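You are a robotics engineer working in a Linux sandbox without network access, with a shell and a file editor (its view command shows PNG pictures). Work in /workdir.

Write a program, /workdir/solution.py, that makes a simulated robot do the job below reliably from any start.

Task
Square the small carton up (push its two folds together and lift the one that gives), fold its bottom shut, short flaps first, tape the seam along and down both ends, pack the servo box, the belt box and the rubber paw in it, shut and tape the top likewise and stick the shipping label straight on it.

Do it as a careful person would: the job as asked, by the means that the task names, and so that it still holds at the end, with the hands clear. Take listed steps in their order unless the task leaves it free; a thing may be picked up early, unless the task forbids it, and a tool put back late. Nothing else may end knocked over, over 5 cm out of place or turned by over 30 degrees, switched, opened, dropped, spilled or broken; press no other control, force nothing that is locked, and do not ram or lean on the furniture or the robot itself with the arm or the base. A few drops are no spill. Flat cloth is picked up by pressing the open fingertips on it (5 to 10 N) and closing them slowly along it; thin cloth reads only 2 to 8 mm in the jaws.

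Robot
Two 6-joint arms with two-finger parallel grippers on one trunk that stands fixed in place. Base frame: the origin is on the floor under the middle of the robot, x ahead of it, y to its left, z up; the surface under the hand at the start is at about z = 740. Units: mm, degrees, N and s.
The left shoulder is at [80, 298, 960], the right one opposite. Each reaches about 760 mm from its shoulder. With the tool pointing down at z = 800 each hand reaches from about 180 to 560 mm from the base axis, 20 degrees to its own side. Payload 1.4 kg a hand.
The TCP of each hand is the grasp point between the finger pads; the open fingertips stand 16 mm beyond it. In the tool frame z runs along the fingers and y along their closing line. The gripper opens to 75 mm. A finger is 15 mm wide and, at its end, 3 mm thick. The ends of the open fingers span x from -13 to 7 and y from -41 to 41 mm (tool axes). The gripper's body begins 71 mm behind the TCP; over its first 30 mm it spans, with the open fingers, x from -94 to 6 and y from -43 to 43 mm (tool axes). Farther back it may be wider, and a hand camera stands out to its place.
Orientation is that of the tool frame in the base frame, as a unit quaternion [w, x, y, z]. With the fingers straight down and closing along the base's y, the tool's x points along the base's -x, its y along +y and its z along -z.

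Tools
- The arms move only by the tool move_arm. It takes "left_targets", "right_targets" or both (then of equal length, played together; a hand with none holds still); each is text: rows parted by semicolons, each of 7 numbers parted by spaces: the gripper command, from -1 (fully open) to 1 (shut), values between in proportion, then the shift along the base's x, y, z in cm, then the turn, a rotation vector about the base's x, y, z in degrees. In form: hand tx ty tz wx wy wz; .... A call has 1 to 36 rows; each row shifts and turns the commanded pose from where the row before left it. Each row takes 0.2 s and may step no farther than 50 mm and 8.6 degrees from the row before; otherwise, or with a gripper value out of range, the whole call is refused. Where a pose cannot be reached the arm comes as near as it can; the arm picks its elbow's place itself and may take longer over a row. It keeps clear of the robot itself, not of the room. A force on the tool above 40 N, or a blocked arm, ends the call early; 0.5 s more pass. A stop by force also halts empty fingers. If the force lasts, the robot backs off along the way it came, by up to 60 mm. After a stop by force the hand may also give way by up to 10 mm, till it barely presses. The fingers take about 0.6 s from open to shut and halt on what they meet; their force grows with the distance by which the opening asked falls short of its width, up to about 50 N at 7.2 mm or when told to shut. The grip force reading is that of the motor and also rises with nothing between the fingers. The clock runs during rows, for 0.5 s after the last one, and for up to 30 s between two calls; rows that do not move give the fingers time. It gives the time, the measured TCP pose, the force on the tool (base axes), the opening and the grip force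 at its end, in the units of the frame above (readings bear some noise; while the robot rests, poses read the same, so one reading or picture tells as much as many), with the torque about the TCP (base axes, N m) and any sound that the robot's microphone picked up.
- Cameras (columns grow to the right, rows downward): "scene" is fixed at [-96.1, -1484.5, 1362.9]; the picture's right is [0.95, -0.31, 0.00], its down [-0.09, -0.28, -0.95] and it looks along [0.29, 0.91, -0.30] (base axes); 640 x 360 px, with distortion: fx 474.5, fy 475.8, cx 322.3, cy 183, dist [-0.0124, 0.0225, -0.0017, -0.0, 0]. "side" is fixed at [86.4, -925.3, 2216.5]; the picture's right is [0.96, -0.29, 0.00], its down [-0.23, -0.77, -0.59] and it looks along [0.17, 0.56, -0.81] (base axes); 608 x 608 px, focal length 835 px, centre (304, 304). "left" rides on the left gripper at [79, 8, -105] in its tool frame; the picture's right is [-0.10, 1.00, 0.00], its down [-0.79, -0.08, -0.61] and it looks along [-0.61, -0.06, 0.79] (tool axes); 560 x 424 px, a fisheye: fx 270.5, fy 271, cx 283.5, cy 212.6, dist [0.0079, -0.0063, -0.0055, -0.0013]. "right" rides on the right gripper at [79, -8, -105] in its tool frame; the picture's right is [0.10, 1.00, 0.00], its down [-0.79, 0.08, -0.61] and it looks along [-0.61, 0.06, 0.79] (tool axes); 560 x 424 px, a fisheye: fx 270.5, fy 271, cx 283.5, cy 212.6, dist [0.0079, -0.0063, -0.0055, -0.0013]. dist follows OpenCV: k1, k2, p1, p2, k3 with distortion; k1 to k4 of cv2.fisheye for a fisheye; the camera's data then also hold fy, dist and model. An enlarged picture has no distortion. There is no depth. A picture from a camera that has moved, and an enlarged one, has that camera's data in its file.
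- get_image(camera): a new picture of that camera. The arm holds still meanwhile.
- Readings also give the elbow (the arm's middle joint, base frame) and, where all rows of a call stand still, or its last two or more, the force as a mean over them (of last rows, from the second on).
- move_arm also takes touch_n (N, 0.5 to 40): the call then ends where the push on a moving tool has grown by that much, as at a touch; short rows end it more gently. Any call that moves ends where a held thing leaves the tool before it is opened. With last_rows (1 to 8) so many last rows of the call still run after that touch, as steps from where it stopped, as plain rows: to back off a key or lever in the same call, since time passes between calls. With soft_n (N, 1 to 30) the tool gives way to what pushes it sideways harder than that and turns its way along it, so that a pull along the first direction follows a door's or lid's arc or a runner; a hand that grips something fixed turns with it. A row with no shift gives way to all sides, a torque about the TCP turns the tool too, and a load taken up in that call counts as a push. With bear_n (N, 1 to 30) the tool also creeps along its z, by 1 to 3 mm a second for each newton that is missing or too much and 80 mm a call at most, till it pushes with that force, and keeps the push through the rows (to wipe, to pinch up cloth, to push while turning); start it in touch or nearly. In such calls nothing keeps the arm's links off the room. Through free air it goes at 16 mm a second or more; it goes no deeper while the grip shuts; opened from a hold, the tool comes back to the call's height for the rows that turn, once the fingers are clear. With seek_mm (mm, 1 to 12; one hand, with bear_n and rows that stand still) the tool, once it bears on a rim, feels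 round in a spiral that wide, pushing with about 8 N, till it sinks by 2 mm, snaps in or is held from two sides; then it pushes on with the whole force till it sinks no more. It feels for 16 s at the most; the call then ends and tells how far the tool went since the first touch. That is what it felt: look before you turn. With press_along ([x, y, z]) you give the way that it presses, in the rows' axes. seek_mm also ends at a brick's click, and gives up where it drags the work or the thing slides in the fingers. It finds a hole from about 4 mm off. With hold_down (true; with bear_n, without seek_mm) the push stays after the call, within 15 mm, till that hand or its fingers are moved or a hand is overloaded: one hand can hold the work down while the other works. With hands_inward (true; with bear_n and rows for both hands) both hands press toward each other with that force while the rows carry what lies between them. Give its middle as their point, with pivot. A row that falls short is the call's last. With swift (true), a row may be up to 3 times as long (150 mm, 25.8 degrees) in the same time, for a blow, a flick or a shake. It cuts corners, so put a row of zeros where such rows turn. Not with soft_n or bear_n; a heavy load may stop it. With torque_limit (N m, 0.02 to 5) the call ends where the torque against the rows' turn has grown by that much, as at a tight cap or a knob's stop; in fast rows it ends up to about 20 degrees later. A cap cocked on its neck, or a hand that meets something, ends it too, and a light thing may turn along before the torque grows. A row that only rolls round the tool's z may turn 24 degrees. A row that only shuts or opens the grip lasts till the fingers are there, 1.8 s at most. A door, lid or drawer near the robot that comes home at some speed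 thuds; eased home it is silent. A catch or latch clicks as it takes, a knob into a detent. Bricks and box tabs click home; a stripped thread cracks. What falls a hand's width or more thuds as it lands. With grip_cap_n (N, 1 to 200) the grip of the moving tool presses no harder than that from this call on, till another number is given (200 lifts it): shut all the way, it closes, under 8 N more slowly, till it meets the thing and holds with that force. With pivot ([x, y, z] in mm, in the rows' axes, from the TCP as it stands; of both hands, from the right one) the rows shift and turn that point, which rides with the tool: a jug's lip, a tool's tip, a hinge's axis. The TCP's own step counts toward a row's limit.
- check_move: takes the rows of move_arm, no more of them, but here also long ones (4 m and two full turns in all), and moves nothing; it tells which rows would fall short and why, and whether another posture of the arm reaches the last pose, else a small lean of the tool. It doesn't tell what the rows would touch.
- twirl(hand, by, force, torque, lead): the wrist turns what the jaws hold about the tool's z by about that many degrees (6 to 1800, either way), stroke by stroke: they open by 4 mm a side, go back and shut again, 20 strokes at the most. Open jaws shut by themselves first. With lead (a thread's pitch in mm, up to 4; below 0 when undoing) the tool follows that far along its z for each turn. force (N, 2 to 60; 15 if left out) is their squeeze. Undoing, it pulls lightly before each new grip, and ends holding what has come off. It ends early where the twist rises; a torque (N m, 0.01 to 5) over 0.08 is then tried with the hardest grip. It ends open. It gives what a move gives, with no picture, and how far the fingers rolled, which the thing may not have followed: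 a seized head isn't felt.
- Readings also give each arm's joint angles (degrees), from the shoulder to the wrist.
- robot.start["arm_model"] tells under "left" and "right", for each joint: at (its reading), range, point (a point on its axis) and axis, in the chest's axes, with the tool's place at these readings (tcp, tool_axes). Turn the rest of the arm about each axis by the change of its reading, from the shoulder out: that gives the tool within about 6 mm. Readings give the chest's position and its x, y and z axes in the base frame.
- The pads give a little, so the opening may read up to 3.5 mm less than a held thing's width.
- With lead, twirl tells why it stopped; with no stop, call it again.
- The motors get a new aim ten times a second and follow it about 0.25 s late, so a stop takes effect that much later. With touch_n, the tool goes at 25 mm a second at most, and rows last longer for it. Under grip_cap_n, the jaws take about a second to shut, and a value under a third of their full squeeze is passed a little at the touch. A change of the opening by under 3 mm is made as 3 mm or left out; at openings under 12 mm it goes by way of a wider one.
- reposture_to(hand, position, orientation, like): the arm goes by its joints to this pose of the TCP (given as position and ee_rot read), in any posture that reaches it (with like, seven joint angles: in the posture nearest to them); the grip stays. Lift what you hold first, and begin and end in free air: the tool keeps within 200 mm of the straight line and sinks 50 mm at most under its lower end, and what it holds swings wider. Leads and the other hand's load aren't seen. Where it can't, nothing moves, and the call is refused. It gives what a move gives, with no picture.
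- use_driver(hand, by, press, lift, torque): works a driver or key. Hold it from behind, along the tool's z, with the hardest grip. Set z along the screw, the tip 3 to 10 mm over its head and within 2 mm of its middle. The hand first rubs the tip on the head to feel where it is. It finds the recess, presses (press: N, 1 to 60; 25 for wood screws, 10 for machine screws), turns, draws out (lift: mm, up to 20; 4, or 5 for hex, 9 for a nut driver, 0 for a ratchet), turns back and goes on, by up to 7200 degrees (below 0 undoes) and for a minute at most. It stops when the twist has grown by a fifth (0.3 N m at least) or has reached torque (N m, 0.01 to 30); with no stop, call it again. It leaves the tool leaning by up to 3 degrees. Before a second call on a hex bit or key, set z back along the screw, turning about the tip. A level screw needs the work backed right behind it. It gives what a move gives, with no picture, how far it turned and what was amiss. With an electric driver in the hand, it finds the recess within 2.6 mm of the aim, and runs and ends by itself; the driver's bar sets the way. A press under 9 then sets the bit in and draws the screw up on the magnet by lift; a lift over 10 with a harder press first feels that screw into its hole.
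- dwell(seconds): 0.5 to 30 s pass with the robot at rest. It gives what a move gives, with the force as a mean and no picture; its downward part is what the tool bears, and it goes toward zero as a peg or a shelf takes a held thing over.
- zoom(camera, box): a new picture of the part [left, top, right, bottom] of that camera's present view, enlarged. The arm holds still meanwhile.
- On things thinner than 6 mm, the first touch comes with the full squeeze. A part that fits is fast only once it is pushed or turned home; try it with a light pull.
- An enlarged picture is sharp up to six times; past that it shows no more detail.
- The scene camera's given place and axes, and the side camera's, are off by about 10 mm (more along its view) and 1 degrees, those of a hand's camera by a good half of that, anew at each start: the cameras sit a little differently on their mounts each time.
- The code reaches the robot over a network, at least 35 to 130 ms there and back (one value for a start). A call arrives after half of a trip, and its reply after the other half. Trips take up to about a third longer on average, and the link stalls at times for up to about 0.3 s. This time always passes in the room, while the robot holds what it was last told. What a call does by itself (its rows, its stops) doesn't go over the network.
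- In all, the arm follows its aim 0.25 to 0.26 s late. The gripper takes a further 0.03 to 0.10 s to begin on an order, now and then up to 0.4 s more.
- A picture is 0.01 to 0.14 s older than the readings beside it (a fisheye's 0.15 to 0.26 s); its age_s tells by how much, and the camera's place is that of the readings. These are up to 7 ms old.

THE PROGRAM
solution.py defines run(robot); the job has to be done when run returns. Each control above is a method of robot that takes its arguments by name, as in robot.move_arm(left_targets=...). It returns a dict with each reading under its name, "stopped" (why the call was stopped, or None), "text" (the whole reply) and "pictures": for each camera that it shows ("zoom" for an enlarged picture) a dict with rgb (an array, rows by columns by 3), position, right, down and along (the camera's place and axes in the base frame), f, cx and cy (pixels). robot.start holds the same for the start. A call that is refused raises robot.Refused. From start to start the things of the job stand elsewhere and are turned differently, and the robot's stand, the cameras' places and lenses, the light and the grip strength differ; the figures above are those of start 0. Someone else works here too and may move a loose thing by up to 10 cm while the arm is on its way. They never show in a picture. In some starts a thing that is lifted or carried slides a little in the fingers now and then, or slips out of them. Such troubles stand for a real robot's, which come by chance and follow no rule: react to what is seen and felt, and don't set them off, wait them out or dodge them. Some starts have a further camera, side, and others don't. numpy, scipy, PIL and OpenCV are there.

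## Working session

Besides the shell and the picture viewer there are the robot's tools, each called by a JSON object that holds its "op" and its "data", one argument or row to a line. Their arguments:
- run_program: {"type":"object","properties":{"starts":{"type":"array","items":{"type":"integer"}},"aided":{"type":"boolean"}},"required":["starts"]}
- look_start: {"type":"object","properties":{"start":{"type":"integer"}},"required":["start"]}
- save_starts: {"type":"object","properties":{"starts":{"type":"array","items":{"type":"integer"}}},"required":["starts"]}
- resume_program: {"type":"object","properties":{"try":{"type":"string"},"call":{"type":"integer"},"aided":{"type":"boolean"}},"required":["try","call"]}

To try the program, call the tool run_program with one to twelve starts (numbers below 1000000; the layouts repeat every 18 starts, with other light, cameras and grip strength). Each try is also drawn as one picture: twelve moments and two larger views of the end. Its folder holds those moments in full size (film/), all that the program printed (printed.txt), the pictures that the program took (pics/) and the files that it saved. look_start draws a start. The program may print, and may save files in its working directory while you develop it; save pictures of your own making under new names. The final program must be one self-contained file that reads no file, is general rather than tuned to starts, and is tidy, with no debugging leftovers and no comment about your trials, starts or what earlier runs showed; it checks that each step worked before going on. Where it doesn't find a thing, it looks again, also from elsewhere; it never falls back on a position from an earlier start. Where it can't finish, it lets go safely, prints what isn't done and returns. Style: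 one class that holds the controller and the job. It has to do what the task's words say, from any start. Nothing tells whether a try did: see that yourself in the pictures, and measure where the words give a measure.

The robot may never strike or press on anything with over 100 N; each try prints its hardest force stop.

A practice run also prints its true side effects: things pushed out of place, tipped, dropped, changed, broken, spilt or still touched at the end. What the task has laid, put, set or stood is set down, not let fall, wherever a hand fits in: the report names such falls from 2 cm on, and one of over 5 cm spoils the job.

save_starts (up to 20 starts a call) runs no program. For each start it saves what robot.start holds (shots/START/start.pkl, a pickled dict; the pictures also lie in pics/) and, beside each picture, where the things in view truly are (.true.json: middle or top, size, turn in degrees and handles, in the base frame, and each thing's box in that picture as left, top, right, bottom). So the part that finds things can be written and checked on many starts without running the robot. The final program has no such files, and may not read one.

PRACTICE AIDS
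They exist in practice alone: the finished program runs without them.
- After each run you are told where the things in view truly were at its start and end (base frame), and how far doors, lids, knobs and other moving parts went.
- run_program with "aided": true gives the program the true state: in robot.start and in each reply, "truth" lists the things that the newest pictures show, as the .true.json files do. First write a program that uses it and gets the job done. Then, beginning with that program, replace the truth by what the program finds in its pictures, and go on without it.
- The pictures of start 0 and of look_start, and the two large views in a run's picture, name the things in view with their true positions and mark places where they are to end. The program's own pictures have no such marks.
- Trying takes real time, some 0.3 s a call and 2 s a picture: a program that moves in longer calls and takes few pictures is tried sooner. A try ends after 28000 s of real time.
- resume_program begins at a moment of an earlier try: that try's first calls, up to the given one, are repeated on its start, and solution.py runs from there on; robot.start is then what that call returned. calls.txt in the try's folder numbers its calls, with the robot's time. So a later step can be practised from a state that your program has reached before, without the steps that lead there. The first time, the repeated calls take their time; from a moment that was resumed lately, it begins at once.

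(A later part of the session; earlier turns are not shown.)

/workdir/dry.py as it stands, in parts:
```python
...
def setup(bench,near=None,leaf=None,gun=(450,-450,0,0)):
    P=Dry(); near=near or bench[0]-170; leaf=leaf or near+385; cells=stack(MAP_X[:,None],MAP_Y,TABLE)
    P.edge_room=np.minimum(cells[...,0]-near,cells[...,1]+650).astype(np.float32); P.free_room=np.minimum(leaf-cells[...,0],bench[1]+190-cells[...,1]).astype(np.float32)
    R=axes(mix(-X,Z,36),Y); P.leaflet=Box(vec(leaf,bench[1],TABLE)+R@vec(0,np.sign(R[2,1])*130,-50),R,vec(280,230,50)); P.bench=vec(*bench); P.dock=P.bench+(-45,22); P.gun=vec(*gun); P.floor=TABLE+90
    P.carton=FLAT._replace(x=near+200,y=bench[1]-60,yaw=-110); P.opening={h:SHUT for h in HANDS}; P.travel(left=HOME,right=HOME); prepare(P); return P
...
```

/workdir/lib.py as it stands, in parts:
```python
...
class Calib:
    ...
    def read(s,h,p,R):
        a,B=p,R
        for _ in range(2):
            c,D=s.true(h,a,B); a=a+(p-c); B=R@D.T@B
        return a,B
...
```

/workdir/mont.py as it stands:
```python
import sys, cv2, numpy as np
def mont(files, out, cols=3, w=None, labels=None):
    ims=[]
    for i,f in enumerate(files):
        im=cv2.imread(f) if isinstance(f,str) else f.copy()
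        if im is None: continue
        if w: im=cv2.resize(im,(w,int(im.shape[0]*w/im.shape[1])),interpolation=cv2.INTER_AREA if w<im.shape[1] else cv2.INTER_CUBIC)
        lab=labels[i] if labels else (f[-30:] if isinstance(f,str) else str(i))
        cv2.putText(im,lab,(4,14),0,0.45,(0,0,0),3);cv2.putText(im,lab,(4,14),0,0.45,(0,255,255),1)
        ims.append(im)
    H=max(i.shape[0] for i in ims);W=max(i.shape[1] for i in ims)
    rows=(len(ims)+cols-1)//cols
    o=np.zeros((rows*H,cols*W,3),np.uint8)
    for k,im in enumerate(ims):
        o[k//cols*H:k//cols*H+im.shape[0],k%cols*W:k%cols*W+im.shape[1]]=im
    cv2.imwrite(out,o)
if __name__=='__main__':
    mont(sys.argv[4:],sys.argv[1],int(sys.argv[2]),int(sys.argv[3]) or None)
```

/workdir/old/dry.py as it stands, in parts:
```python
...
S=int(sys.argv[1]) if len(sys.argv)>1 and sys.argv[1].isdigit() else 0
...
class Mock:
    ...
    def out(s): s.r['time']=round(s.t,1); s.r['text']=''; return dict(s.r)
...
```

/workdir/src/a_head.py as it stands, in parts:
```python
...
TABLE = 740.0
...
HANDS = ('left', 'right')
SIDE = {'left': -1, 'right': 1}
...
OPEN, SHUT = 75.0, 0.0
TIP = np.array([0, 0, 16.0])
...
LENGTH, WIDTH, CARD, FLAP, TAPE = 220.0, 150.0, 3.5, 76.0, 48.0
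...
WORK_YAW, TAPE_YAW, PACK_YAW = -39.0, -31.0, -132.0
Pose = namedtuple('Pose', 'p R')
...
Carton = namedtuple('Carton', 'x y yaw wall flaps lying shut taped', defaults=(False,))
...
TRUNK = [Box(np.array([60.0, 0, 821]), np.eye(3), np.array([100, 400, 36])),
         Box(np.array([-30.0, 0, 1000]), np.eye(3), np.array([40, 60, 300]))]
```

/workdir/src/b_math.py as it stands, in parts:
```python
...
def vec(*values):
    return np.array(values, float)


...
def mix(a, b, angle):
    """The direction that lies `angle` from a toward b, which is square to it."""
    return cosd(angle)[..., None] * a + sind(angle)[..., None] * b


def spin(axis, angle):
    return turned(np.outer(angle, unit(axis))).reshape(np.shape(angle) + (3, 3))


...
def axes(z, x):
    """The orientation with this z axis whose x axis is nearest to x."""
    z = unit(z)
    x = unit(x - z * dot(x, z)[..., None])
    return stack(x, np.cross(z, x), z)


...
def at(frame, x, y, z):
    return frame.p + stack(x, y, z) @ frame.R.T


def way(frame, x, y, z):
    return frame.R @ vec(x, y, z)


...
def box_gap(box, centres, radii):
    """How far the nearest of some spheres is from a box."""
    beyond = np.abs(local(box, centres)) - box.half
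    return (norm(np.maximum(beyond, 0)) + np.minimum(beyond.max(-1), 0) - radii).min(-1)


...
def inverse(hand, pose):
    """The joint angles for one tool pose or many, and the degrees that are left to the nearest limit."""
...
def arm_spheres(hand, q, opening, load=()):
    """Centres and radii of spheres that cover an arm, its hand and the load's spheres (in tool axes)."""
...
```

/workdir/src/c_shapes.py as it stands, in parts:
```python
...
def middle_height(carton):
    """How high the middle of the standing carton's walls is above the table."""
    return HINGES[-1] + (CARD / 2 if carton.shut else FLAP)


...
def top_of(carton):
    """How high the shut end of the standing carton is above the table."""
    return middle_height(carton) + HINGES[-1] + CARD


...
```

```bash
cd /workdir && cat dry.py dryx.py | head -120; cat src/d_arm.py
```

```text
"""dry.py [bench x y] : the whole job on a mock robot with perfect tracking; prints the least gaps per step"""
exec(open('/workdir/off.py').read())
class Mock:
    class Refused(Exception): pass
    def __init__(s): s.start=pickle.load(open('/workdir/shots/0/start.pkl','rb')); s.n=0; s.rows=0
    def move_arm(s,**k):
        s.n+=1; s.rows+=2.5+len(next(v for a,v in k.items() if a.endswith('targets')).split(';')); return {'stopped':None,'text':'','heard':'rip'}
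    def dwell(s,seconds): s.rows+=seconds*5; return {}
class Dry(Packer):
    def __init__(s,base=None):
        s.virtual=None; super().__init__(Mock()); s.virtual=dict(s.order); s.stats={}; s.expect=OPEN; s.expect_hand=None; s.trace=[]
    def read_pose(s,h): return super().read_pose(h) if s.virtual is None else s.virtual[h]
    def width(s,h): return s.opening[h] or (s.expect if len(s.load[h]) or s.expect_hand==h else 0)
    def grip(s,h,o,**k):
        s.opening[h]=o; f=sys._getframe(1).f_code.co_name
        s.expect={'take_gun':22,'carry':2.6,'take_item':41,'take_label':0.4}.get(f,o); s.expect_hand=h; return s.expect
    def check(s):
        S={h:s.spheres(h,inverse(h,s.virtual[h])[0]) for h in HANDS}
        L=s.load; s.load={h:() for h in HANDS}; S0={h:s.spheres(h,inverse(h,s.virtual[h])[0]) for h in HANDS}; s.load=L; S1=S
        g={'arms':(cdist(S['left'][0],S['right'][0])-S['left'][1][:,None]-S['right'][1]).min()}
        S=S1
        for h in HANDS:
            g[h[0]+'beam']=box_gap(TRUNK[0],*S[h]); g[h[0]+'leaf']=box_gap(s.leaflet,*S[h]); g[h[0]+'lim']=inverse(h,s.order[h])[1]
        for k,v in g.items(): s.stats[k]=min(s.stats.get(k,999),v)
    def play(s,paths,*a,**k):
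        super().play(paths,*a,**k)
        if sys._getframe(1).f_code.co_name=='follow': s.virtual.update({h:p[-1] for h,p in paths.items()})
    def drive(s,step=12,swing=5,gain=0.5,turn_gain=0.0,**aims):
        aims={h:a if isinstance(a,list) else [a] for h,a in aims.items()}
        for row in zip(*aims.values()):
            s.play({h:[s.command(h,a)[0]] for h,a in zip(aims,row)},step,swing); s.robot.n-=1; s.robot.rows-=2.5
            mine={}
            for h,a in zip(aims,row):
                c=s.order[h]; ideal=s.as_read(h,loaded(h,Pose(a.p-a.R@a.tip,a.R),a.p,a.force,a.moment)) if inverse(h,Pose(a.p-a.R@a.tip,a.R))[1]>-3 else s.as_read(h,Pose(a.p-a.R@a.tip,a.R))
                lean=rotvec(c.R@ideal.R.T); R=turned(lean)@a.R; mine[h[0]+'lean']=-norm(lean)
                s.virtual[h]=s.as_read(h,Pose(a.p-R@a.tip,R)); s.busy[h]=a.force.any() or len(s.load[h])>0
            old=s.stats; s.stats=mine; s.check(); s.trace.append((sys._getframe(1).f_code.co_name,{h:(a.p.round(),inverse(h,s.order[h])[0].round()) for h,a in zip(aims,row)},s.stats)); s.stats={k:min(old.get(k,999),mine.get(k,999)) for k in {*old,*mine}}
        s.robot.n+=1; s.robot.rows+=2.5
        return {h:ZERO for h in aims}
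    def picture(s,h,**k): s.stats['pics']=s.stats.get('pics',0)+1; return None
    def fit_carton(s,*a,**k): return 1
    def fit_gun(s,*a,**k): return True
    def fit_parts(s,v,c,*a,**k): return c,1
    def gun_in_hand(s,h): return h
    def see_tipped(s): s.see_carton()
    def insist(s,done,act,look=None,tries=3):
        for _ in range(tries):
            if done(): return
            act(); (look or s.see_carton)()
        assert done()
exec(open('/workdir/dryx.py').read())
def setup(bench,near=None,leaf=None,gun=(450,-450,0,0)):
    P=Dry(); near=near or bench[0]-170; leaf=leaf or near+385; cells=stack(MAP_X[:,None],MAP_Y,TABLE)
    P.edge_room=np.minimum(cells[...,0]-near,cells[...,1]+650).astype(np.float32); P.free_room=np.minimum(leaf-cells[...,0],bench[1]+190-cells[...,1]).astype(np.float32)
    R=axes(mix(-X,Z,36),Y); P.leaflet=Box(vec(leaf,bench[1],TABLE)+R@vec(0,np.sign(R[2,1])*130,-50),R,vec(280,230,50)); P.bench=vec(*bench); P.dock=P.bench+(-45,22); P.gun=vec(*gun); P.floor=TABLE+90
    P.carton=FLAT._replace(x=near+200,y=bench[1]-60,yaw=-110); P.opening={h:SHUT for h in HANDS}; P.travel(left=HOME,right=HOME); prepare(P); return P
def flag(st): return ' '.join(f'{k} {v:.0f}' for k,v in st.items() if v<{'arms':5,'beam':12,'leaf':20,'lean':-1.5,'lim':-1,'start':8}.get(k if k=='arms' else k[1:],-99))
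def go(P,verbose=True,show=()):
    bad=[]
    for i,(name,step) in enumerate(P.steps()):
        if i==0: continue
        P.stats={}; P.trace=[]; n,r=P.robot.n,P.robot.rows
        try: step()
        except RuntimeError as e:
            tb=[f.name for f in traceback.extract_tb(e.__traceback__)][-4:]; bad.append(f'{i} FAIL {e} {tb}'); break
        w=flag(P.stats)
        if w: bad.append(f'{i}:{w}')
        if verbose: print(i,name,P.robot.n-n,'calls',round((P.robot.rows-r)/5),'s',P.stats.get('pics',0),'pics',w)
        if i in show:
            for k,(f,a,st) in enumerate(P.trace):
                if flag(st): print('  ',i,k,f,*[f"{h[0]} {p.astype(int)} q{q.astype(int)}" for h,(p,q) in a.items() if h[0] in [w[0] for w in flag(st).split()] or 'arms' in flag(st)],flag(st))
        if show and i>=max(show): break
    print(P.bench,' | '.join(bad))
if __name__=='__main__':
    if len(sys.argv)>1 and sys.argv[1]=='all':
        for b in eval(sys.argv[2]):
            if len(b)>2: TAPE_YAW=b[2]; print(b[2],end=' ')
            go(setup(b[:2]),False)
    else: go(setup(tuple(map(float,sys.argv[1:3])) or (415,-70)),len(sys.argv)<4,list(map(int,sys.argv[3:])))
def prepare(P):
    b=P.bench
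    P.world={'servo box':(400,b[1]+290,30),'belt box':(320,b[1]+250,25),'rubber paw':(330,b[1]+340,0),'label':(560,b[1]+300,-5)}
    if os.environ.get('W'): P.world.update(eval(os.environ['W']))
def _spot(s,view,thing,near,within):
    base=near[2]
    if thing.name not in s.sights: x,y,a=s.world[thing.name]; s.sights[thing.name]=Sight(vec(x,y,base),spin(Z,a),thing.size)
    return True
Dry.spot=_spot
def tape_shown(view,carton,runs): return np.ones(len(runs))*(view=='close' or len(runs)>2)
_look=Dry.look
def _lk(s,*a): _look(s,*a); return 'close'
Dry.look=_lk
_tr=Dry.travel
def _travel(s,**g):
    for h in g:
        if s.carton and hasattr(s,'stats'): s.stats[h[0]+'start']=min(s.stats.get(h[0]+'start',99),s.room(h,s.joints(h))[-1]+25)
    return _tr(s,**g)
Dry.travel=_travel

def _lof(s,near): return near if s.opening['left'] else None
Dry.label_on_feeder=_lof
Dry.search_gun=lambda s,v: True

class Packer:
    """The controller of both arms, what it sees, and the job."""

    def __init__(self, robot):
        self.robot = robot
        self.reading = robot.start
        self.random = np.random.default_rng(0)
        self.errors = {hand: np.zeros(12) for hand in HANDS}    # of six joint readings, camera place and camera turn
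        self.mount = {}    # each hand camera's pose on its tool, as told
        self.wood = {}    # the table's tint in each hand camera
        self.order = {hand: self.read_pose(hand) for hand in HANDS}    # the commanded poses, in the robot's own terms
        self.lag = {hand: np.zeros(6) for hand in HANDS}    # what has to be added to an aim for the hand to get there
        self.opening = {hand: OPEN for hand in HANDS}
        self.load = {hand: () for hand in HANDS}    # spheres that cover what a hand holds
        self.busy = {hand: False for hand in HANDS}    # whether a hand presses on something or holds it
        self.heard = ''
        self.floor = TABLE + 130    # free travel stays above this height
        self.edge_room = self.free_room = None    # maps of the distance to the table's edge and to the things on it
        self.leaflet = self.gun = None
        self.carton = self.last_seen = None    # the carton as it should now be, and as it was last seen
        self.sealed = False    # whether the end that is worked on was seen to be fully taped
        self.bench = self.dock = None    # where the carton is folded and taped, and where it is packed
        self.park = self.gun_home = None    # where the gun lies ready, and where it belongs
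        self.held = {}    # the width of what a hand carries, and how to lay that down should the job break off
        self.slant = 0    # how far the fingers that hold the label point aside of its length
        self.to_pack = [SERVO, BELT, PAW]
        self.sights = {}    # where the small things were last seen

    # ------------------------------------------------------------------------------------------------ the arms

    def read_pose(self, hand):
        w, x, y, z = self.reading[f'{hand}_ee_rot']
        return Pose(vec(*self.reading[f'{hand}_position']), Rotation.from_quat([x, y, z, w]).as_matrix())

    def width(self, hand):
        return self.reading[f'{hand}_width']

    def true_pose(self, hand, read):
        return shifted(hand, read, lambda *arm: self.errors[hand][:6] + droop(*arm))

    def as_read(self, hand, true):
        return shifted(hand, true, lambda *arm: -self.errors[hand][:6] - droop(*arm))

    def pose(self, hand):
        return self.true_pose(hand, self.read_pose(hand))

    def joints(self, hand):
        return inverse(hand, self.order[hand])[0]

    def command(self, hand, aim):
        """The pose to order for an aim, and whether it is turned as asked.

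        Where the arm falls short, the tool leans outward, or else the joints stop at their ends.
        """
        def order(lean):
            R = spin(np.cross(aim.p - SHOULDER[hand], Z), lean) @ turned(self.lag[hand][3:]) @ aim.R
            pose = Pose(aim.p + self.lag[hand][:3] - R @ aim.tip, R)
            return pose if inverse(hand, pose)[1] < -12 else self.as_read(hand, loaded(hand, pose, aim.p, aim.force, aim.moment))
        for lean in range(0, 41, 2):
            pose = order(lean)
            if inverse(hand, pose)[1] > 2:
                return pose, lean == 0
        q, margin = inverse(hand, order(0))
        if margin < -10:
            raise RuntimeError(f'the {hand} hand cannot reach {aim.p.round()}')
        return forward(hand, np.clip(q, *(JOINT_RANGE + (3, -3)).T))[0], False

    def play(self, paths, step=35, swing=7, rest=0, **options):
        """Move hands together through lists of commanded poses, in rows of at most `step` mm and `swing` degrees."""
        rows = []
        for leg in zip(*[zip([self.order[hand], *path], path) for hand, path in paths.items()]):
            moves = np.array([np.r_[end.p - start.p, rotvec(end.R @ start.R.T)] for start, end in leg])
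            count = 1 + int(max(norm(moves[:, :3]).max() / step, norm(moves[:, 3:]).max() / swing))
            rows += [moves / count] * count
        rows += [np.zeros((len(paths), 6))] * rest
        self.heard = ''
        for first in range(0, len(rows), 36):
            self.run_rows(list(paths), np.array(rows[first:first + 36]), options)

    def run_rows(self, hands, rows, options):
        """Make one call with rows of shifts and turns for each hand, and keep track of the commanded poses."""
        targets = {f'{hand}_targets': rows_text(self.opening[hand], rows[:, i]) for i, hand in enumerate(hands)}
        self.reading = self.robot.move_arm(**targets, **options)
        self.heard += str(self.reading.get('heard') or '')
        trouble = self.reading['stopped']
        short = re.search(r'(left|right) hand out of reach.*?row (\d+).*?by ([\d.]+) mm and ([\d.]+)', self.reading['text'])
        if short and rows.any() and not trouble:
            trouble, rows = short[0], rows[:int(short[2])]
            last = rows[-1, hands.index(short[1])]
            rows[-1] *= max(1 - (float(short[3]) + 5 * float(short[4])) / (norm(last[:3]) + 5 * norm(last[3:]) + 1e-6), 0)
        for row in rows:
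            for hand, move in zip(hands, row):
                self.order[hand] = Pose(self.order[hand].p + move[:3], turned(move[3:]) @ self.order[hand].R)
        if self.reading['stopped']:
            self.order = {hand: self.read_pose(hand) for hand in HANDS}
        for hand, (width, _) in list(self.held.items()):
            if self.width(hand) < width - 8 or f'({hand} hand): the held thing left' in str(trouble):
                self.carries(hand, ())
                trouble = f'the {hand} hand has lost what it held'
        if trouble:
            raise RuntimeError(f'a move ended early: {trouble}')

    def carries(self, hand, spheres, put_back=None):
        """Note the spheres that cover what a hand now holds, if anything, and how to lay it down."""
        self.load[hand] = spheres
        self.held.pop(hand, None)
        if put_back:
            self.held[hand] = self.width(hand), put_back

    def drive(self, step=12, swing=5, gain=0.5, turn_gain=0.0, **aims):
        """Move hands in straight lines to an aim or through a list of aims, and learn how far they lag behind."""
        aims = {hand: aim if isinstance(aim, list) else [aim] for hand, aim in aims.items()}
        commands = {hand: [self.command(hand, aim) for aim in path] for hand, path in aims.items()}
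        self.play({hand: [pose for pose, _ in path] for hand, path in commands.items()}, step, swing)
        misses = {}
        for hand, path in aims.items():
            aim, pose, as_asked = path[-1], self.pose(hand), commands[hand][-1][1]
            self.busy[hand] = aim.force.any() or len(self.load[hand]) > 0
            misses[hand] = aim.p - at(pose, *aim.tip)
            self.lag[hand] = self.lag[hand] + np.r_[gain * (misses[hand] - aim.gives * (misses[hand] @ aim.gives)),
                                                    turn_gain * as_asked * rotvec(aim.R @ pose.R.T)]
            self.lag[hand] = np.clip(self.lag[hand], -vec(25, 25, 25, 8, 8, 8), vec(25, 25, 25, 8, 8, 8))
        return misses

    def settle(self, within=2.0, step=15, turn_gain=0.0, **aims):
        """Drive to aims in free air, and again until the hands are there."""
        for _ in range(4):
            if max(map(norm, self.drive(step, gain=0.8, turn_gain=turn_gain, **aims).values())) < within:
                return

    def lower(self, hand, aims):
        """Bring open fingers down round a thing in short steps, and give up if they land on it."""
        for aim in aims:
            if self.drive(10, **{hand: aim})[hand][2] < -5 and self.reading[f'{hand}_wrist_force'][2] > 5:
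                raise RuntimeError(f'the {hand} hand comes down on something')

    def grip(self, hand, opening, **options):
        self.opening[hand] = opening
        self.play({hand: [self.order[hand]]}, **options)
        return self.width(hand)

    def wait(self, seconds):
        self.reading = self.robot.dwell(seconds=seconds)

    def room(self, hand, q):
        """How much room postures have, beyond a margin, to the table's things, the robot, the leaflet and the carton."""
        centres, radii = self.spheres(hand, q)
        other, other_radii = self.spheres(OTHER[hand], inverse(OTHER[hand], self.read_pose(OTHER[hand]))[0])
        apart = (cdist(centres.reshape(-1, 3), other) - other_radii).min(-1).reshape(centres.shape[:-1])
        from_base = norm(centres[..., :-17, :2] - SHOULDER[hand][:2]) - radii[:-17]
        boxes = TRUNK + [box for box in (self.leaflet, self.carton and carton_box(self.carton)) if box]
        return stack((centres[..., 2] - radii).min(-1) - self.floor, (apart - radii).min(-1) - 45, from_base.min(-1) - 90,
                     *[box_gap(box, centres, radii) - 25 for box in boxes])

    def spheres(self, hand, q):
        return arm_spheres(hand, q + self.errors[hand][:6], self.opening[hand], self.load[hand])

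    def route(self, hand, goal):
        """Joint angles along a short free way to the posture `goal`, or None. Near its ends it may have less room."""
        start = self.joints(hand)
        lever = vec(6, 6, 5, 3, 3, 2)
        noise = self.random.normal(size=(400, 2, 6)) * np.linspace(0.3, 1.6, 400)[:, None, None] * (12, 12, 14, 18, 14, 14)
        vias = np.array([0.8 * start + 0.2 * goal, 0.2 * start + 0.8 * goal]) + noise - vec(0, 8, 3, -6, 0, 0)
        vias[::3] = (start + goal) / 2 + 1.5 * noise[::3, :1] - vec(0, 10, 3, -6, 0, 0)
        ways = [np.vstack([start, via, goal]) for via in np.clip(vias, JOINT_RANGE[:, 0] + 6, JOINT_RANGE[:, 1] - 6)]
        ways.sort(key=lambda corners: norm(np.diff(corners, axis=0) * lever).sum())
        for corners in [np.array([start, goal])] + ways:
            marks = np.r_[0, np.cumsum(norm(np.diff(corners, axis=0) * lever) + 1e-6)]
            gone = np.linspace(0, marks[-1], int(marks[-1] / 20) + 2)
            q = stack(*[np.interp(gone, marks, angles) for angles in corners.T])
            room = self.room(hand, q)
            least = np.minimum(room[0] + 0.1 * gone[:, None], room[-1] + 0.1 * gone[::-1, None])
            if (room > np.minimum(least, 0) - 3).all() and np.allclose(inverse(hand, forward(hand, q)[0])[0], q):
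                return q
        return None

    def travel(self, **goals):
        """Bring hands through free air, one after the other, to aims or to joint angles. An idle hand makes way."""
        idle = {hand for hand in HANDS if not self.busy[hand]}
        for hand, goal in goals.items():
            idle.discard(hand)
            self.lag[hand] = np.zeros(6)
            q = inverse(hand, self.command(hand, goal)[0])[0] if isinstance(goal, Aim) else goal
            may_yield = idle and q is not HOME
            path = None if may_yield and self.room(hand, q)[1] < 0 else self.route(hand, q)
            if path is None and may_yield:
                self.travel(**{OTHER[hand]: HOME})
                path = self.route(hand, q)
            if path is None:
                raise RuntimeError(f'the {hand} hand finds no free way')
            self.follow(hand, path)

    def follow(self, hand, path):
        self.lag[hand] = np.zeros(6)
        self.play({hand: [Pose(p, R) for p, R in zip(*forward(hand, path[1:])[0])]}, rest=2)

    def anchor(self, hand):
        """If a hand in free air rests well off the sum of its rows, order that pose anew in absolute terms."""
        order, read = self.order[hand], self.read_pose(hand)
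        if not any(self.busy.values()) and (norm(order.p - read.p) > 7 or norm(rotvec(order.R @ read.R.T)) > 2):
            x, y, z, w = Rotation.from_matrix(order.R).as_quat().tolist()
            with suppress(self.robot.Refused):
                self.reading = self.robot.reposture_to(hand=hand, position=order.p.tolist(), orientation=[w, x, y, z],
                                                       like=self.reading[f'{hand}_joint angles'])

    # --------------------------------------------------------------------------------------------- the cameras

    def camera_pose(self, view):
        tool, errors, mount = self.true_pose(view.hand, view.tool), self.errors[view.hand], self.mount[view.hand]
        return Pose(at(tool, *mount.p + errors[6:9]), tool.R @ turned(errors[9:]) @ mount.R)

    def picture(self, hand, show_load=False):
        """A view from a hand's camera, with the mask of the pixels that the robot does not cover."""
        shot = self.robot.get_image(camera=hand)['pictures'][hand]
        tool = self.read_pose(hand)
        self.mount.setdefault(hand, Pose(local(tool, shot['position']), tool.R.T @ axes(shot['along'], shot['right'])))
        view = SimpleNamespace(hand=hand, rgb=shot['rgb'], tint=tint_of(shot['rgb']), tool=tool, edges={},
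                               dist=shot['dist'], focal=vec(shot['f'], shot['fy']), centre=vec(shot['cx'], shot['cy']))
        view.p, view.R = self.camera_pose(view)
        view.clear = cv2.circle(np.zeros(view.rgb.shape[:2], np.uint8), view.centre.astype(int), 272, 255, -1)
        for arm in HANDS:
            centres, radii = arm_spheres(arm, inverse(arm, self.pose(arm))[0], self.width(arm),
                                         () if show_load else self.load[arm])
            for centre, radius in zip(local(view, centres), radii):
                if centre[2] > 0.3 * norm(centre) > 0.4 * radius:
                    cv2.circle(view.clear, pixels(view, centre).astype(int),
                               int(view.focal[0] * np.arcsin(radius / norm(centre))) + 8, 0, -1)
        return view

    def way_to_view(self, hand, target, bearing, elevation, distance):
        """A route to where a hand's camera faces a point from about this bearing, elevation and distance, or None."""
        stray = self.random.normal(size=(3000, 3)) * np.linspace(0.3, 2, 3000)[:, None]
        eyes = target + (distance + 30 * stray[:, :1]) * mix(heading(bearing + 15 * stray[:, 1]), Z,
                                                            np.minimum(elevation + 8 * stray[:, 2], 88))
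        R = axes(target - eyes, heading(self.random.uniform(0, 360, 3000))) @ axes(GAZE, X).T
        q, margin = inverse(hand, Pose(eyes - R @ CAMERA, R))
        cost = dot(stray, stray) + norm(q - self.joints(hand)) / 40
        for batch in np.array_split(np.argsort(np.where(margin > 8, cost, np.inf))[:1500], 10):
            goals = q[batch][(margin[batch] > 8) & (self.room(hand, q[batch]).min(-1) > 5)]
            for path in (self.route(hand, goal) for goal in goals[:2]):
                if path is not None:
                    return path
        return None

    def face(self, hand, target, bearing, elevation=55, distance=380):
        """Turn a hand's camera on a point from the side that is asked for, or else from the side of its own shoulder."""
        if self.pose(hand).p[2] > self.floor:
            self.opening[hand] = SHUT
        x, y, _ = SHOULDER[hand] - target
        for side in ((bearing, elevation), (atand(y, x), 50)):
            path = self.way_to_view(hand, target, *side, distance)
            if path is not None:
                self.follow(hand, path)
                return self.anchor(hand)
        raise RuntimeError(f'the {hand} camera finds no place to look from')

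    def look(self, hand, *where):
        self.face(hand, *where)
        return self.picture(hand)

    def calibrate(self, views):
        """Adjust views, features and the arms' errors until they agree. Returns the well-placed features."""
        tracks = feature_tracks(views)
        count, size = len(tracks), 6 * len(views)
        view_of, uv = map(np.array, zip(*[sight for track in tracks for sight in track]))
        point_of = np.repeat(np.arange(count), [len(track) for track in tracks])
        rays = np.array([bearings(views[i], pixel) for i, pixel in zip(view_of, uv)])
        lens = views[0]
        for turn, scale in enumerate([15] * 3 + [6] * 3 + [2.5] * 3 + [1] * 9):
            eyes, R = np.array([view.p for view in views])[view_of], np.array([view.R for view in views])[view_of]
            if turn in (0, 3, 6, 9):
                points, good = triangulate(eyes, (R @ rays[..., None])[..., 0], point_of, count)
            seen = points[point_of] - eyes
            inside = (seen[:, None] @ R)[:, 0]
            error = pixels(lens, inside) - pixels(lens, rays)
            by_point = stack(*[pixels(lens, inside + 1e-3 * e) - pixels(lens, inside) for e in (X, Y, Z)]) \
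                @ R.transpose(0, 2, 1) * 1e3
            by_view = np.concatenate([-by_point, np.cross(by_point, seen[:, None])], -1)
            weight = (good[point_of] / (1 + dot(error, error) / scale ** 2) / max(0.4, scale / 3) ** 2)[:, None, None]
            point_t, view_t = weight * by_point.transpose(0, 2, 1), weight * by_view.transpose(0, 2, 1)
            firmness = sum_by(point_of, point_t @ by_point, count) * (1 + 1e-4 * np.eye(3)) + 1e-7 * np.eye(3)
            point_pull = sum_by(point_of, point_t @ error[..., None], count)[..., 0]
            if turn == 12:
                bare = cv2.erode(np.float32(norm(self.table_tints(views)[..., 1:]) < 0.06), np.ones((3, 3)))
                sure = good & (np.linalg.inv(firmness)[:, 2, 2] < 6) & (on_map(bare, points) > 0.5)
                sure &= np.abs(points[:, 2] - TABLE) < 25
                on_top = sure & (np.abs(points[:, 2] - np.median(points[sure, 2])) < 6)
            if turn >= 12:
                firmness[on_top, 2, 2] += 0.25
                point_pull[on_top, 2] += 0.25 * (points[on_top, 2] - TABLE)
            spread = np.linalg.inv(firmness)
            link = np.zeros((count, len(views), 6, 3))
            link[point_of, view_of] = view_t @ by_point
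            link = link.reshape(count, size, 3)
            matrix, pull = self.arm_terms(views)
            matrix[:size, :size] += block_diag(*sum_by(view_of, view_t @ by_view, len(views))) \
                - np.tensordot(link @ spread, link, ((0, 2), (0, 2)))
            pull[:size] += sum_by(view_of, view_t @ error[..., None], len(views)).ravel() \
                - (link @ spread @ point_pull[..., None]).sum(0)[:, 0]
            change = -np.linalg.solve(matrix, pull)
            points = points - (spread @ (point_pull + change[:size] @ link)[..., None])[..., 0]
            for view, step in zip(views, change[:size].reshape(-1, 6)):
                view.p, view.R = view.p + step[:3], turned(np.degrees(step[3:])) @ view.R
            for hand, step in zip(HANDS, change[size:].reshape(2, 12)):
                self.errors[hand] = self.errors[hand] + step
        if (np.bincount(view_of, good[point_of] & (norm(error) < 1), len(views)) > 20).mean() < 0.6:
            raise RuntimeError('the survey shows too little to calibrate the arms')
        return points[good & (np.trace(spread, axis1=1, axis2=2) < 9)]

    def arm_terms(self, views):
        """Normal equations that tie each view to its arm, and keep the arms' errors small."""
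        size = 6 * len(views)
        prior = np.tile(np.repeat([1.5, 1.5, 5, 0.35], 3) ** -2.0, 2)
        slack = np.repeat([0.6, np.radians(0.09)], 3) ** -2.0
        matrix = np.diag(np.r_[np.zeros(size), prior])
        pull = np.r_[np.zeros(size), prior * np.concatenate([self.errors[hand] for hand in HANDS])]
        for i, view in enumerate(views):
            expected = self.camera_pose(view)
            tool, places, directions = forward(view.hand, inverse(view.hand, view.tool)[0])
            by_joints = np.radians(np.vstack([np.cross(directions, expected.p - places).T, directions.T]))
            slope = np.zeros((6, size + 24))
            slope[:, 6 * i:6 * i + 6] = np.eye(6)
            first = size + 12 * HANDS.index(view.hand)
            slope[:, first:first + 12] = -np.hstack([by_joints, block_diag(tool.R, np.radians(tool.R))])
            matrix += slope.T * slack @ slope
            pull += slope.T * slack @ np.r_[view.p - expected.p, np.radians(rotvec(view.R @ expected.R.T))]
        return matrix, pull
```

```bash
cd /workdir && grep -h "^bench" runs/*/notes.txt | awk '{print $2,$3}' | sort | uniq -c | sort -k2 | head -40; cat tp.py | head -30; cat off.py | head -20
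```

```text
      9 [ 425.
     10 [ 430.
      6 [ 440.
      2 [405. -75.]
      3 [405. -80.]
      1 [405. -85.]
      1 [405. -90.]
      1 [410. -70.]
      1 [415. -70.]
      5 [415. -75.]
      1 [415. -80.]
     75 [425. -70.]
     13 [425. -75.]
     22 [430. -70.]
      3 [435. -70.]
      5 [440. -70.]
import glob,re,sys
for d in sorted(glob.glob('runs/09[2-8]*')+glob.glob('runs/10*')):
    try: N=open(d+'/notes.txt').read(); M=open(d+'/moves.txt').read().splitlines()
    except OSError: continue
    m=re.search(r'== 9 .*?call (\d+)',N); m2=re.search(r'== 10 .*?call (\d+)',N)
    if not m: continue
    a=int(m[1]); b=int(m2[1]) if m2 else 9999
    rows=[l for l in M if a<int(l.split()[0])<=b and l.split()[1]=='clasp']
    groups=[]
    for l in rows:
        n=int(l.split()[0])
        if groups and n-int(groups[-1][-1].split()[0])<3: groups[-1].append(l)
        else: groups.append([l])
    for g in groups:
        if len(g)<13: continue
        def f(l):
            return [list(map(int,x.split())) for x in re.findall(r'miss ([-\d ]+?) lag',l)]
        print(d[5:],g[0].split()[0],' | '.join(' '.join(f'{v[2]:3d}' for v in f(l)) for l in g[:7]), '|| gap', ' '.join(str(round(sum((x-y)**2 for x,y in zip(*[list(map(int,p.split())) for p in re.findall(r'at ([-\d ]+?) miss',l)]))**.5)) for l in g[1:12]))
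"""offline helpers: exec(open('off.py').read())"""
import glob,pickle,json,time,sys,os
SRC=''.join(open(f).read() for f in sorted(glob.glob('/workdir/src/*.py'))); OPT={'dry':1}
exec(compile(SRC,'src','exec')); exec(open('/workdir/dev.py').read()); exec(open('/workdir/devx.py').read())
from mont import mont
def loadall(f):
    L=[]
    with open(f,'rb') as h:
        while True:
            try: L.append(dec(pickle.load(h)))
            except EOFError: return L
def rundir(r): return sorted(glob.glob(f'/workdir/runs/{r}*'))[-1]
def load_views(r,rgb=True):
    d=rundir(r); out=[]; cal={}
    if os.path.exists(d+'/survey.pk'): cal={n:(p,R) for n,p,R in loadall(d+'/survey.pk')[0]['poses']}
    for o in loadall(d+'/views.pk'):
        v=SimpleNamespace(**o['view']); v.n=o['n']; v.edges={}; v.tag=o['tag']; v.guess=o['carton']; v.truth={t['name'].replace('small carton ',''):t for t in o['truth']}; v.run=os.path.basename(d)
        v.file=d+'/pics/'+PICS(d)[len(out)]
        if rgb: v.rgb=cv2.imread(v.file)[:,:,::-1].copy(); v.clear=cv2.imdecode(v.clear,0); v.tint=tint_of(v.rgb)
        if v.n in cal: v.p,v.R=cal[v.n]
```

```bash
cd /workdir && cat > t70.py <<'E'
import sys; sys.argv=['dry.py','none']
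src=open('/workdir/dry.py').read().split("if __name__")[0]; exec(src)
ANG=(0,10,15,21,30,42,55,70,82,90); SH=(0,0,.5,1,1,1,1,1,1,1)
def ev(P,bench,yaw,slide,L,Rr):
    frame=Pose(vec(*bench,TABLE),spin(Z,yaw)); height=top_of(P.carton); out=[]
    for k,(angle,share) in enumerate(zip(ANG,SH)):
        p=at(frame,*vec(0,77,0)+share*vec(*slide,0)+spin(X,-angle)@vec(0,-134,height-17)); st={}; S={}
        for hand in HANDS:
            inward=way(frame,-SIDE[hand],0,0); R=frame.R@spin(X,(L if hand=='left' else Rr)[k])@axes(mix(-Z,-SIDE[hand]*X,32),-Y)
            tip=TIP-OPEN/2*np.sign(R[:,1]@inward)*Y; q,m=inverse(hand,Pose(p-(LENGTH/2+CARD)*inward-R@tip,R)); st[hand[0]+'lim']=m; S[hand]=arm_spheres(hand,q,OPEN,())
            st[hand[0]+'beam']=box_gap(TRUNK[0],*S[hand]); st[hand[0]+'leaf']=box_gap(P.leaflet,*S[hand])
        st['arms']=(cdist(S['left'][0],S['right'][0])-S['left'][1][:,None]-S['right'][1]).min(); out.append(st)
    return out
def table(L,Rr,keys=('llim','rlim','lbeam','rbeam','lleaf','rleaf','arms')):
    print('L',L,'R',Rr); res=[]
    for bench in ((405,-80),(425,-70),(440,-70)):
        P=PS[bench]
        for yaw in (WORK_YAW-10,WORK_YAW-6,WORK_YAW-2):
            for slide in ((0,-150),(30,-170),(0,-130)):
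                res.append([[st[k] for k in keys] for st in ev(P,bench,yaw,slide,L,Rr)])
    res=np.array(res)
    for i,k in enumerate(keys): print(f'  {k:6s} min',' '.join(f'{v:5.0f}' for v in res[:,:,i].min(0)),'  med',' '.join(f'{v:4.0f}' for v in np.median(res[:,:,i],0)))
PS={b:setup(b) for b in ((405,-80),(425,-70),(440,-70))}
for P in PS.values(): P.carton=Carton(*P.bench,WORK_YAW-6,88,np.full(4,90.0),False,False,True)
print(top_of(P.carton),middle_height(P.carton),WORK_YAW)
for l,r in ((10,42),(-5,27),(-20,12),(-35,0),(25,57)): table([l]*10,[r]*10)
E
python3 t70.py
```

```text
175.5 124.0 -39.0
L [10, 10, 10, 10, 10, 10, 10, 10, 10, 10] R [42, 42, 42, 42, 42, 42, 42, 42, 42, 42]
  llim   min    18    22    13     6    10    15    21    28    33    36   med   26   31   22   15   19   25   31   38   43   45
  rlim   min    20    16     8    -2    -2     0     3     5   -30   -60   med   29   26   20   10   12   16   20   23   21   19
  lbeam  min    65    65    65    65    65    65    65    65    65    65   med   65   65   65   65   65   65   65   65   65   65
  rbeam  min    65    65    65    65    65    65    65    65    65    65   med   65   65   65   65   65   65   65   65   65   65
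  lleaf  min   353   348   380   409   397   376   344   301   265   240   med  354  349  385  418  405  382  352  311  276  252
  rleaf  min   219   215   246   275   263   242   213   175   141   118   med  227  223  258  292  279  256  225  184  149  126
  arms   min    92    92    92    65    87    92    92    92    91    89   med   92   92   92   92   92   92   92   92   92   92
L [-5, -5, -5, -5, -5, -5, -5, -5, -5, -5] R [27, 27, 27, 27, 27, 27, 27, 27, 27, 27]
  llim   min    17    21    12     5     8    14    20    27    31    34   med   25   29   21   13   17   23   29   36   41   44
  rlim   min     4    -5    -4    -8   -11   -16   -79  -179  -246  -284   med   14    7    6    3    2   -0   -2  -33  -94 -127
  lbeam  min    65    65    65    65    65    65    65    65    65    65   med   65   65   65   65   65   65   65   65   65   65
  rbeam  min    65    65    65    65    65    65    65    65    65    65   med   65   65   65   65   65   65   65   65   65   65
  lleaf  min   347   341   375   403   391   370   337   295   258   234   med  347  343  378  412  399  376  345  304  269  246
  rleaf  min   215   212   243   272   260   239   210   174   143   122   med  223  219  255  288  275  252  221  186  156  138
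  arms   min    92    92    92    85    92    92    87    83    84    84   med   92   92   92   92   92   92   92   91   89   89
L [-20, -20, -20, -20, -20, -20, -20, -20, -20, -20] R [12, 12, 12, 12, 12, 12, 12, 12, 12, 12]
  llim   min    15    19     9     2     5    11    17    24    29    32   med   23   28   19   11   15   21   27   35   40   43
  rlim   min   -43  -155   -43   -19   -42  -154  -270  -391  -477  -524   med   -5  -49  -10   -8  -12  -25 -123 -234 -314 -360
  lbeam  min    65    65    65    65    65    65    65    65    65    65   med   65   65   65   65   65   65   65   65   65   65
  rbeam  min    65    65    65    65    65    65    65    65    65    65   med   65   65   65   65   65   65   65   65   65   65
  lleaf  min   320   314   349   381   367   342   310   267   231   206   med  325  321  356  390  377  354  323  282  247  224
  rleaf  min   200   196   227   256   244   223   205   177   153   135   med  206  207  237  271  258  238  216  192  169  153
  arms   min    90    84    90    92    91    82    80    82    85    88   med   92   90   92   92   92   92   87   88   92   94
L [-35, -35, -35, -35, -35, -35, -35, -35, -35, -35] R [0, 0, 0, 0, 0, 0, 0, 0, 0, 0]
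  llim   min    11    16     5    -4     0     6    13    21    27    30   med   20   25   15    6   10   17   25   33   39   42
  rlim   min  -178  -300  -169   -64  -160  -290  -426  -569  -666  -721   med  -74 -196  -42  -18  -30 -143 -270 -407 -498 -547
  lbeam  min    65    65    65    65    65    65    65    65    65    65   med   65   65   65   65   65   65   65   65   65   65
  rbeam  min    65    65    65    65    65    65    65    65    65    65   med   65   65   65   65   65   65   65   65   65   65
  lleaf  min   292   286   321   353   339   314   282   239   203   178   med  298  293  329  362  349  326  296  255  220  196
  rleaf  min   187   197   213   241   229   221   207   183   160   144   med  197  208  226  255  244  232  218  197  178  164
  arms   min    83    83    83    89    82    78    74    73    78    82   med   89   87   92   92   92   86   85   86   89   93
L [25, 25, 25, 25, 25, 25, 25, 25, 25, 25] R [57, 57, 57, 57, 57, 57, 57, 57, 57, 57]
  llim   min    18    22    13     5    10    16    22    30    35    38   med   27   32   23   14   19   26   33   40   45   48
  rlim   min    26    26    14    -4     0     8    18    26    26    27   med   26   27   26   12   18   26   26   28   29   30
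  lbeam  min    65    65    65    65    65    65    65    65    65    65   med   65   65   65   65   65   65   65   65   65   65
  rbeam  min    65    65    65    65    65    65    65    65    65    65   med   65   65   65   65   65   65   65   65   65   65
  lleaf  min   357   353   384   413   401   380   349   306   270   245   med  358  353  389  422  409  386  356  315  280  256
  rleaf  min   219   216   247   276   264   243   214   175   142   119   med  228  223  259  293  279  257  225  185  150  126
  arms   min    92    92    92    46    71    92    92    92    92    92   med   92   92   92   92   92   92   92   92   92   92
```

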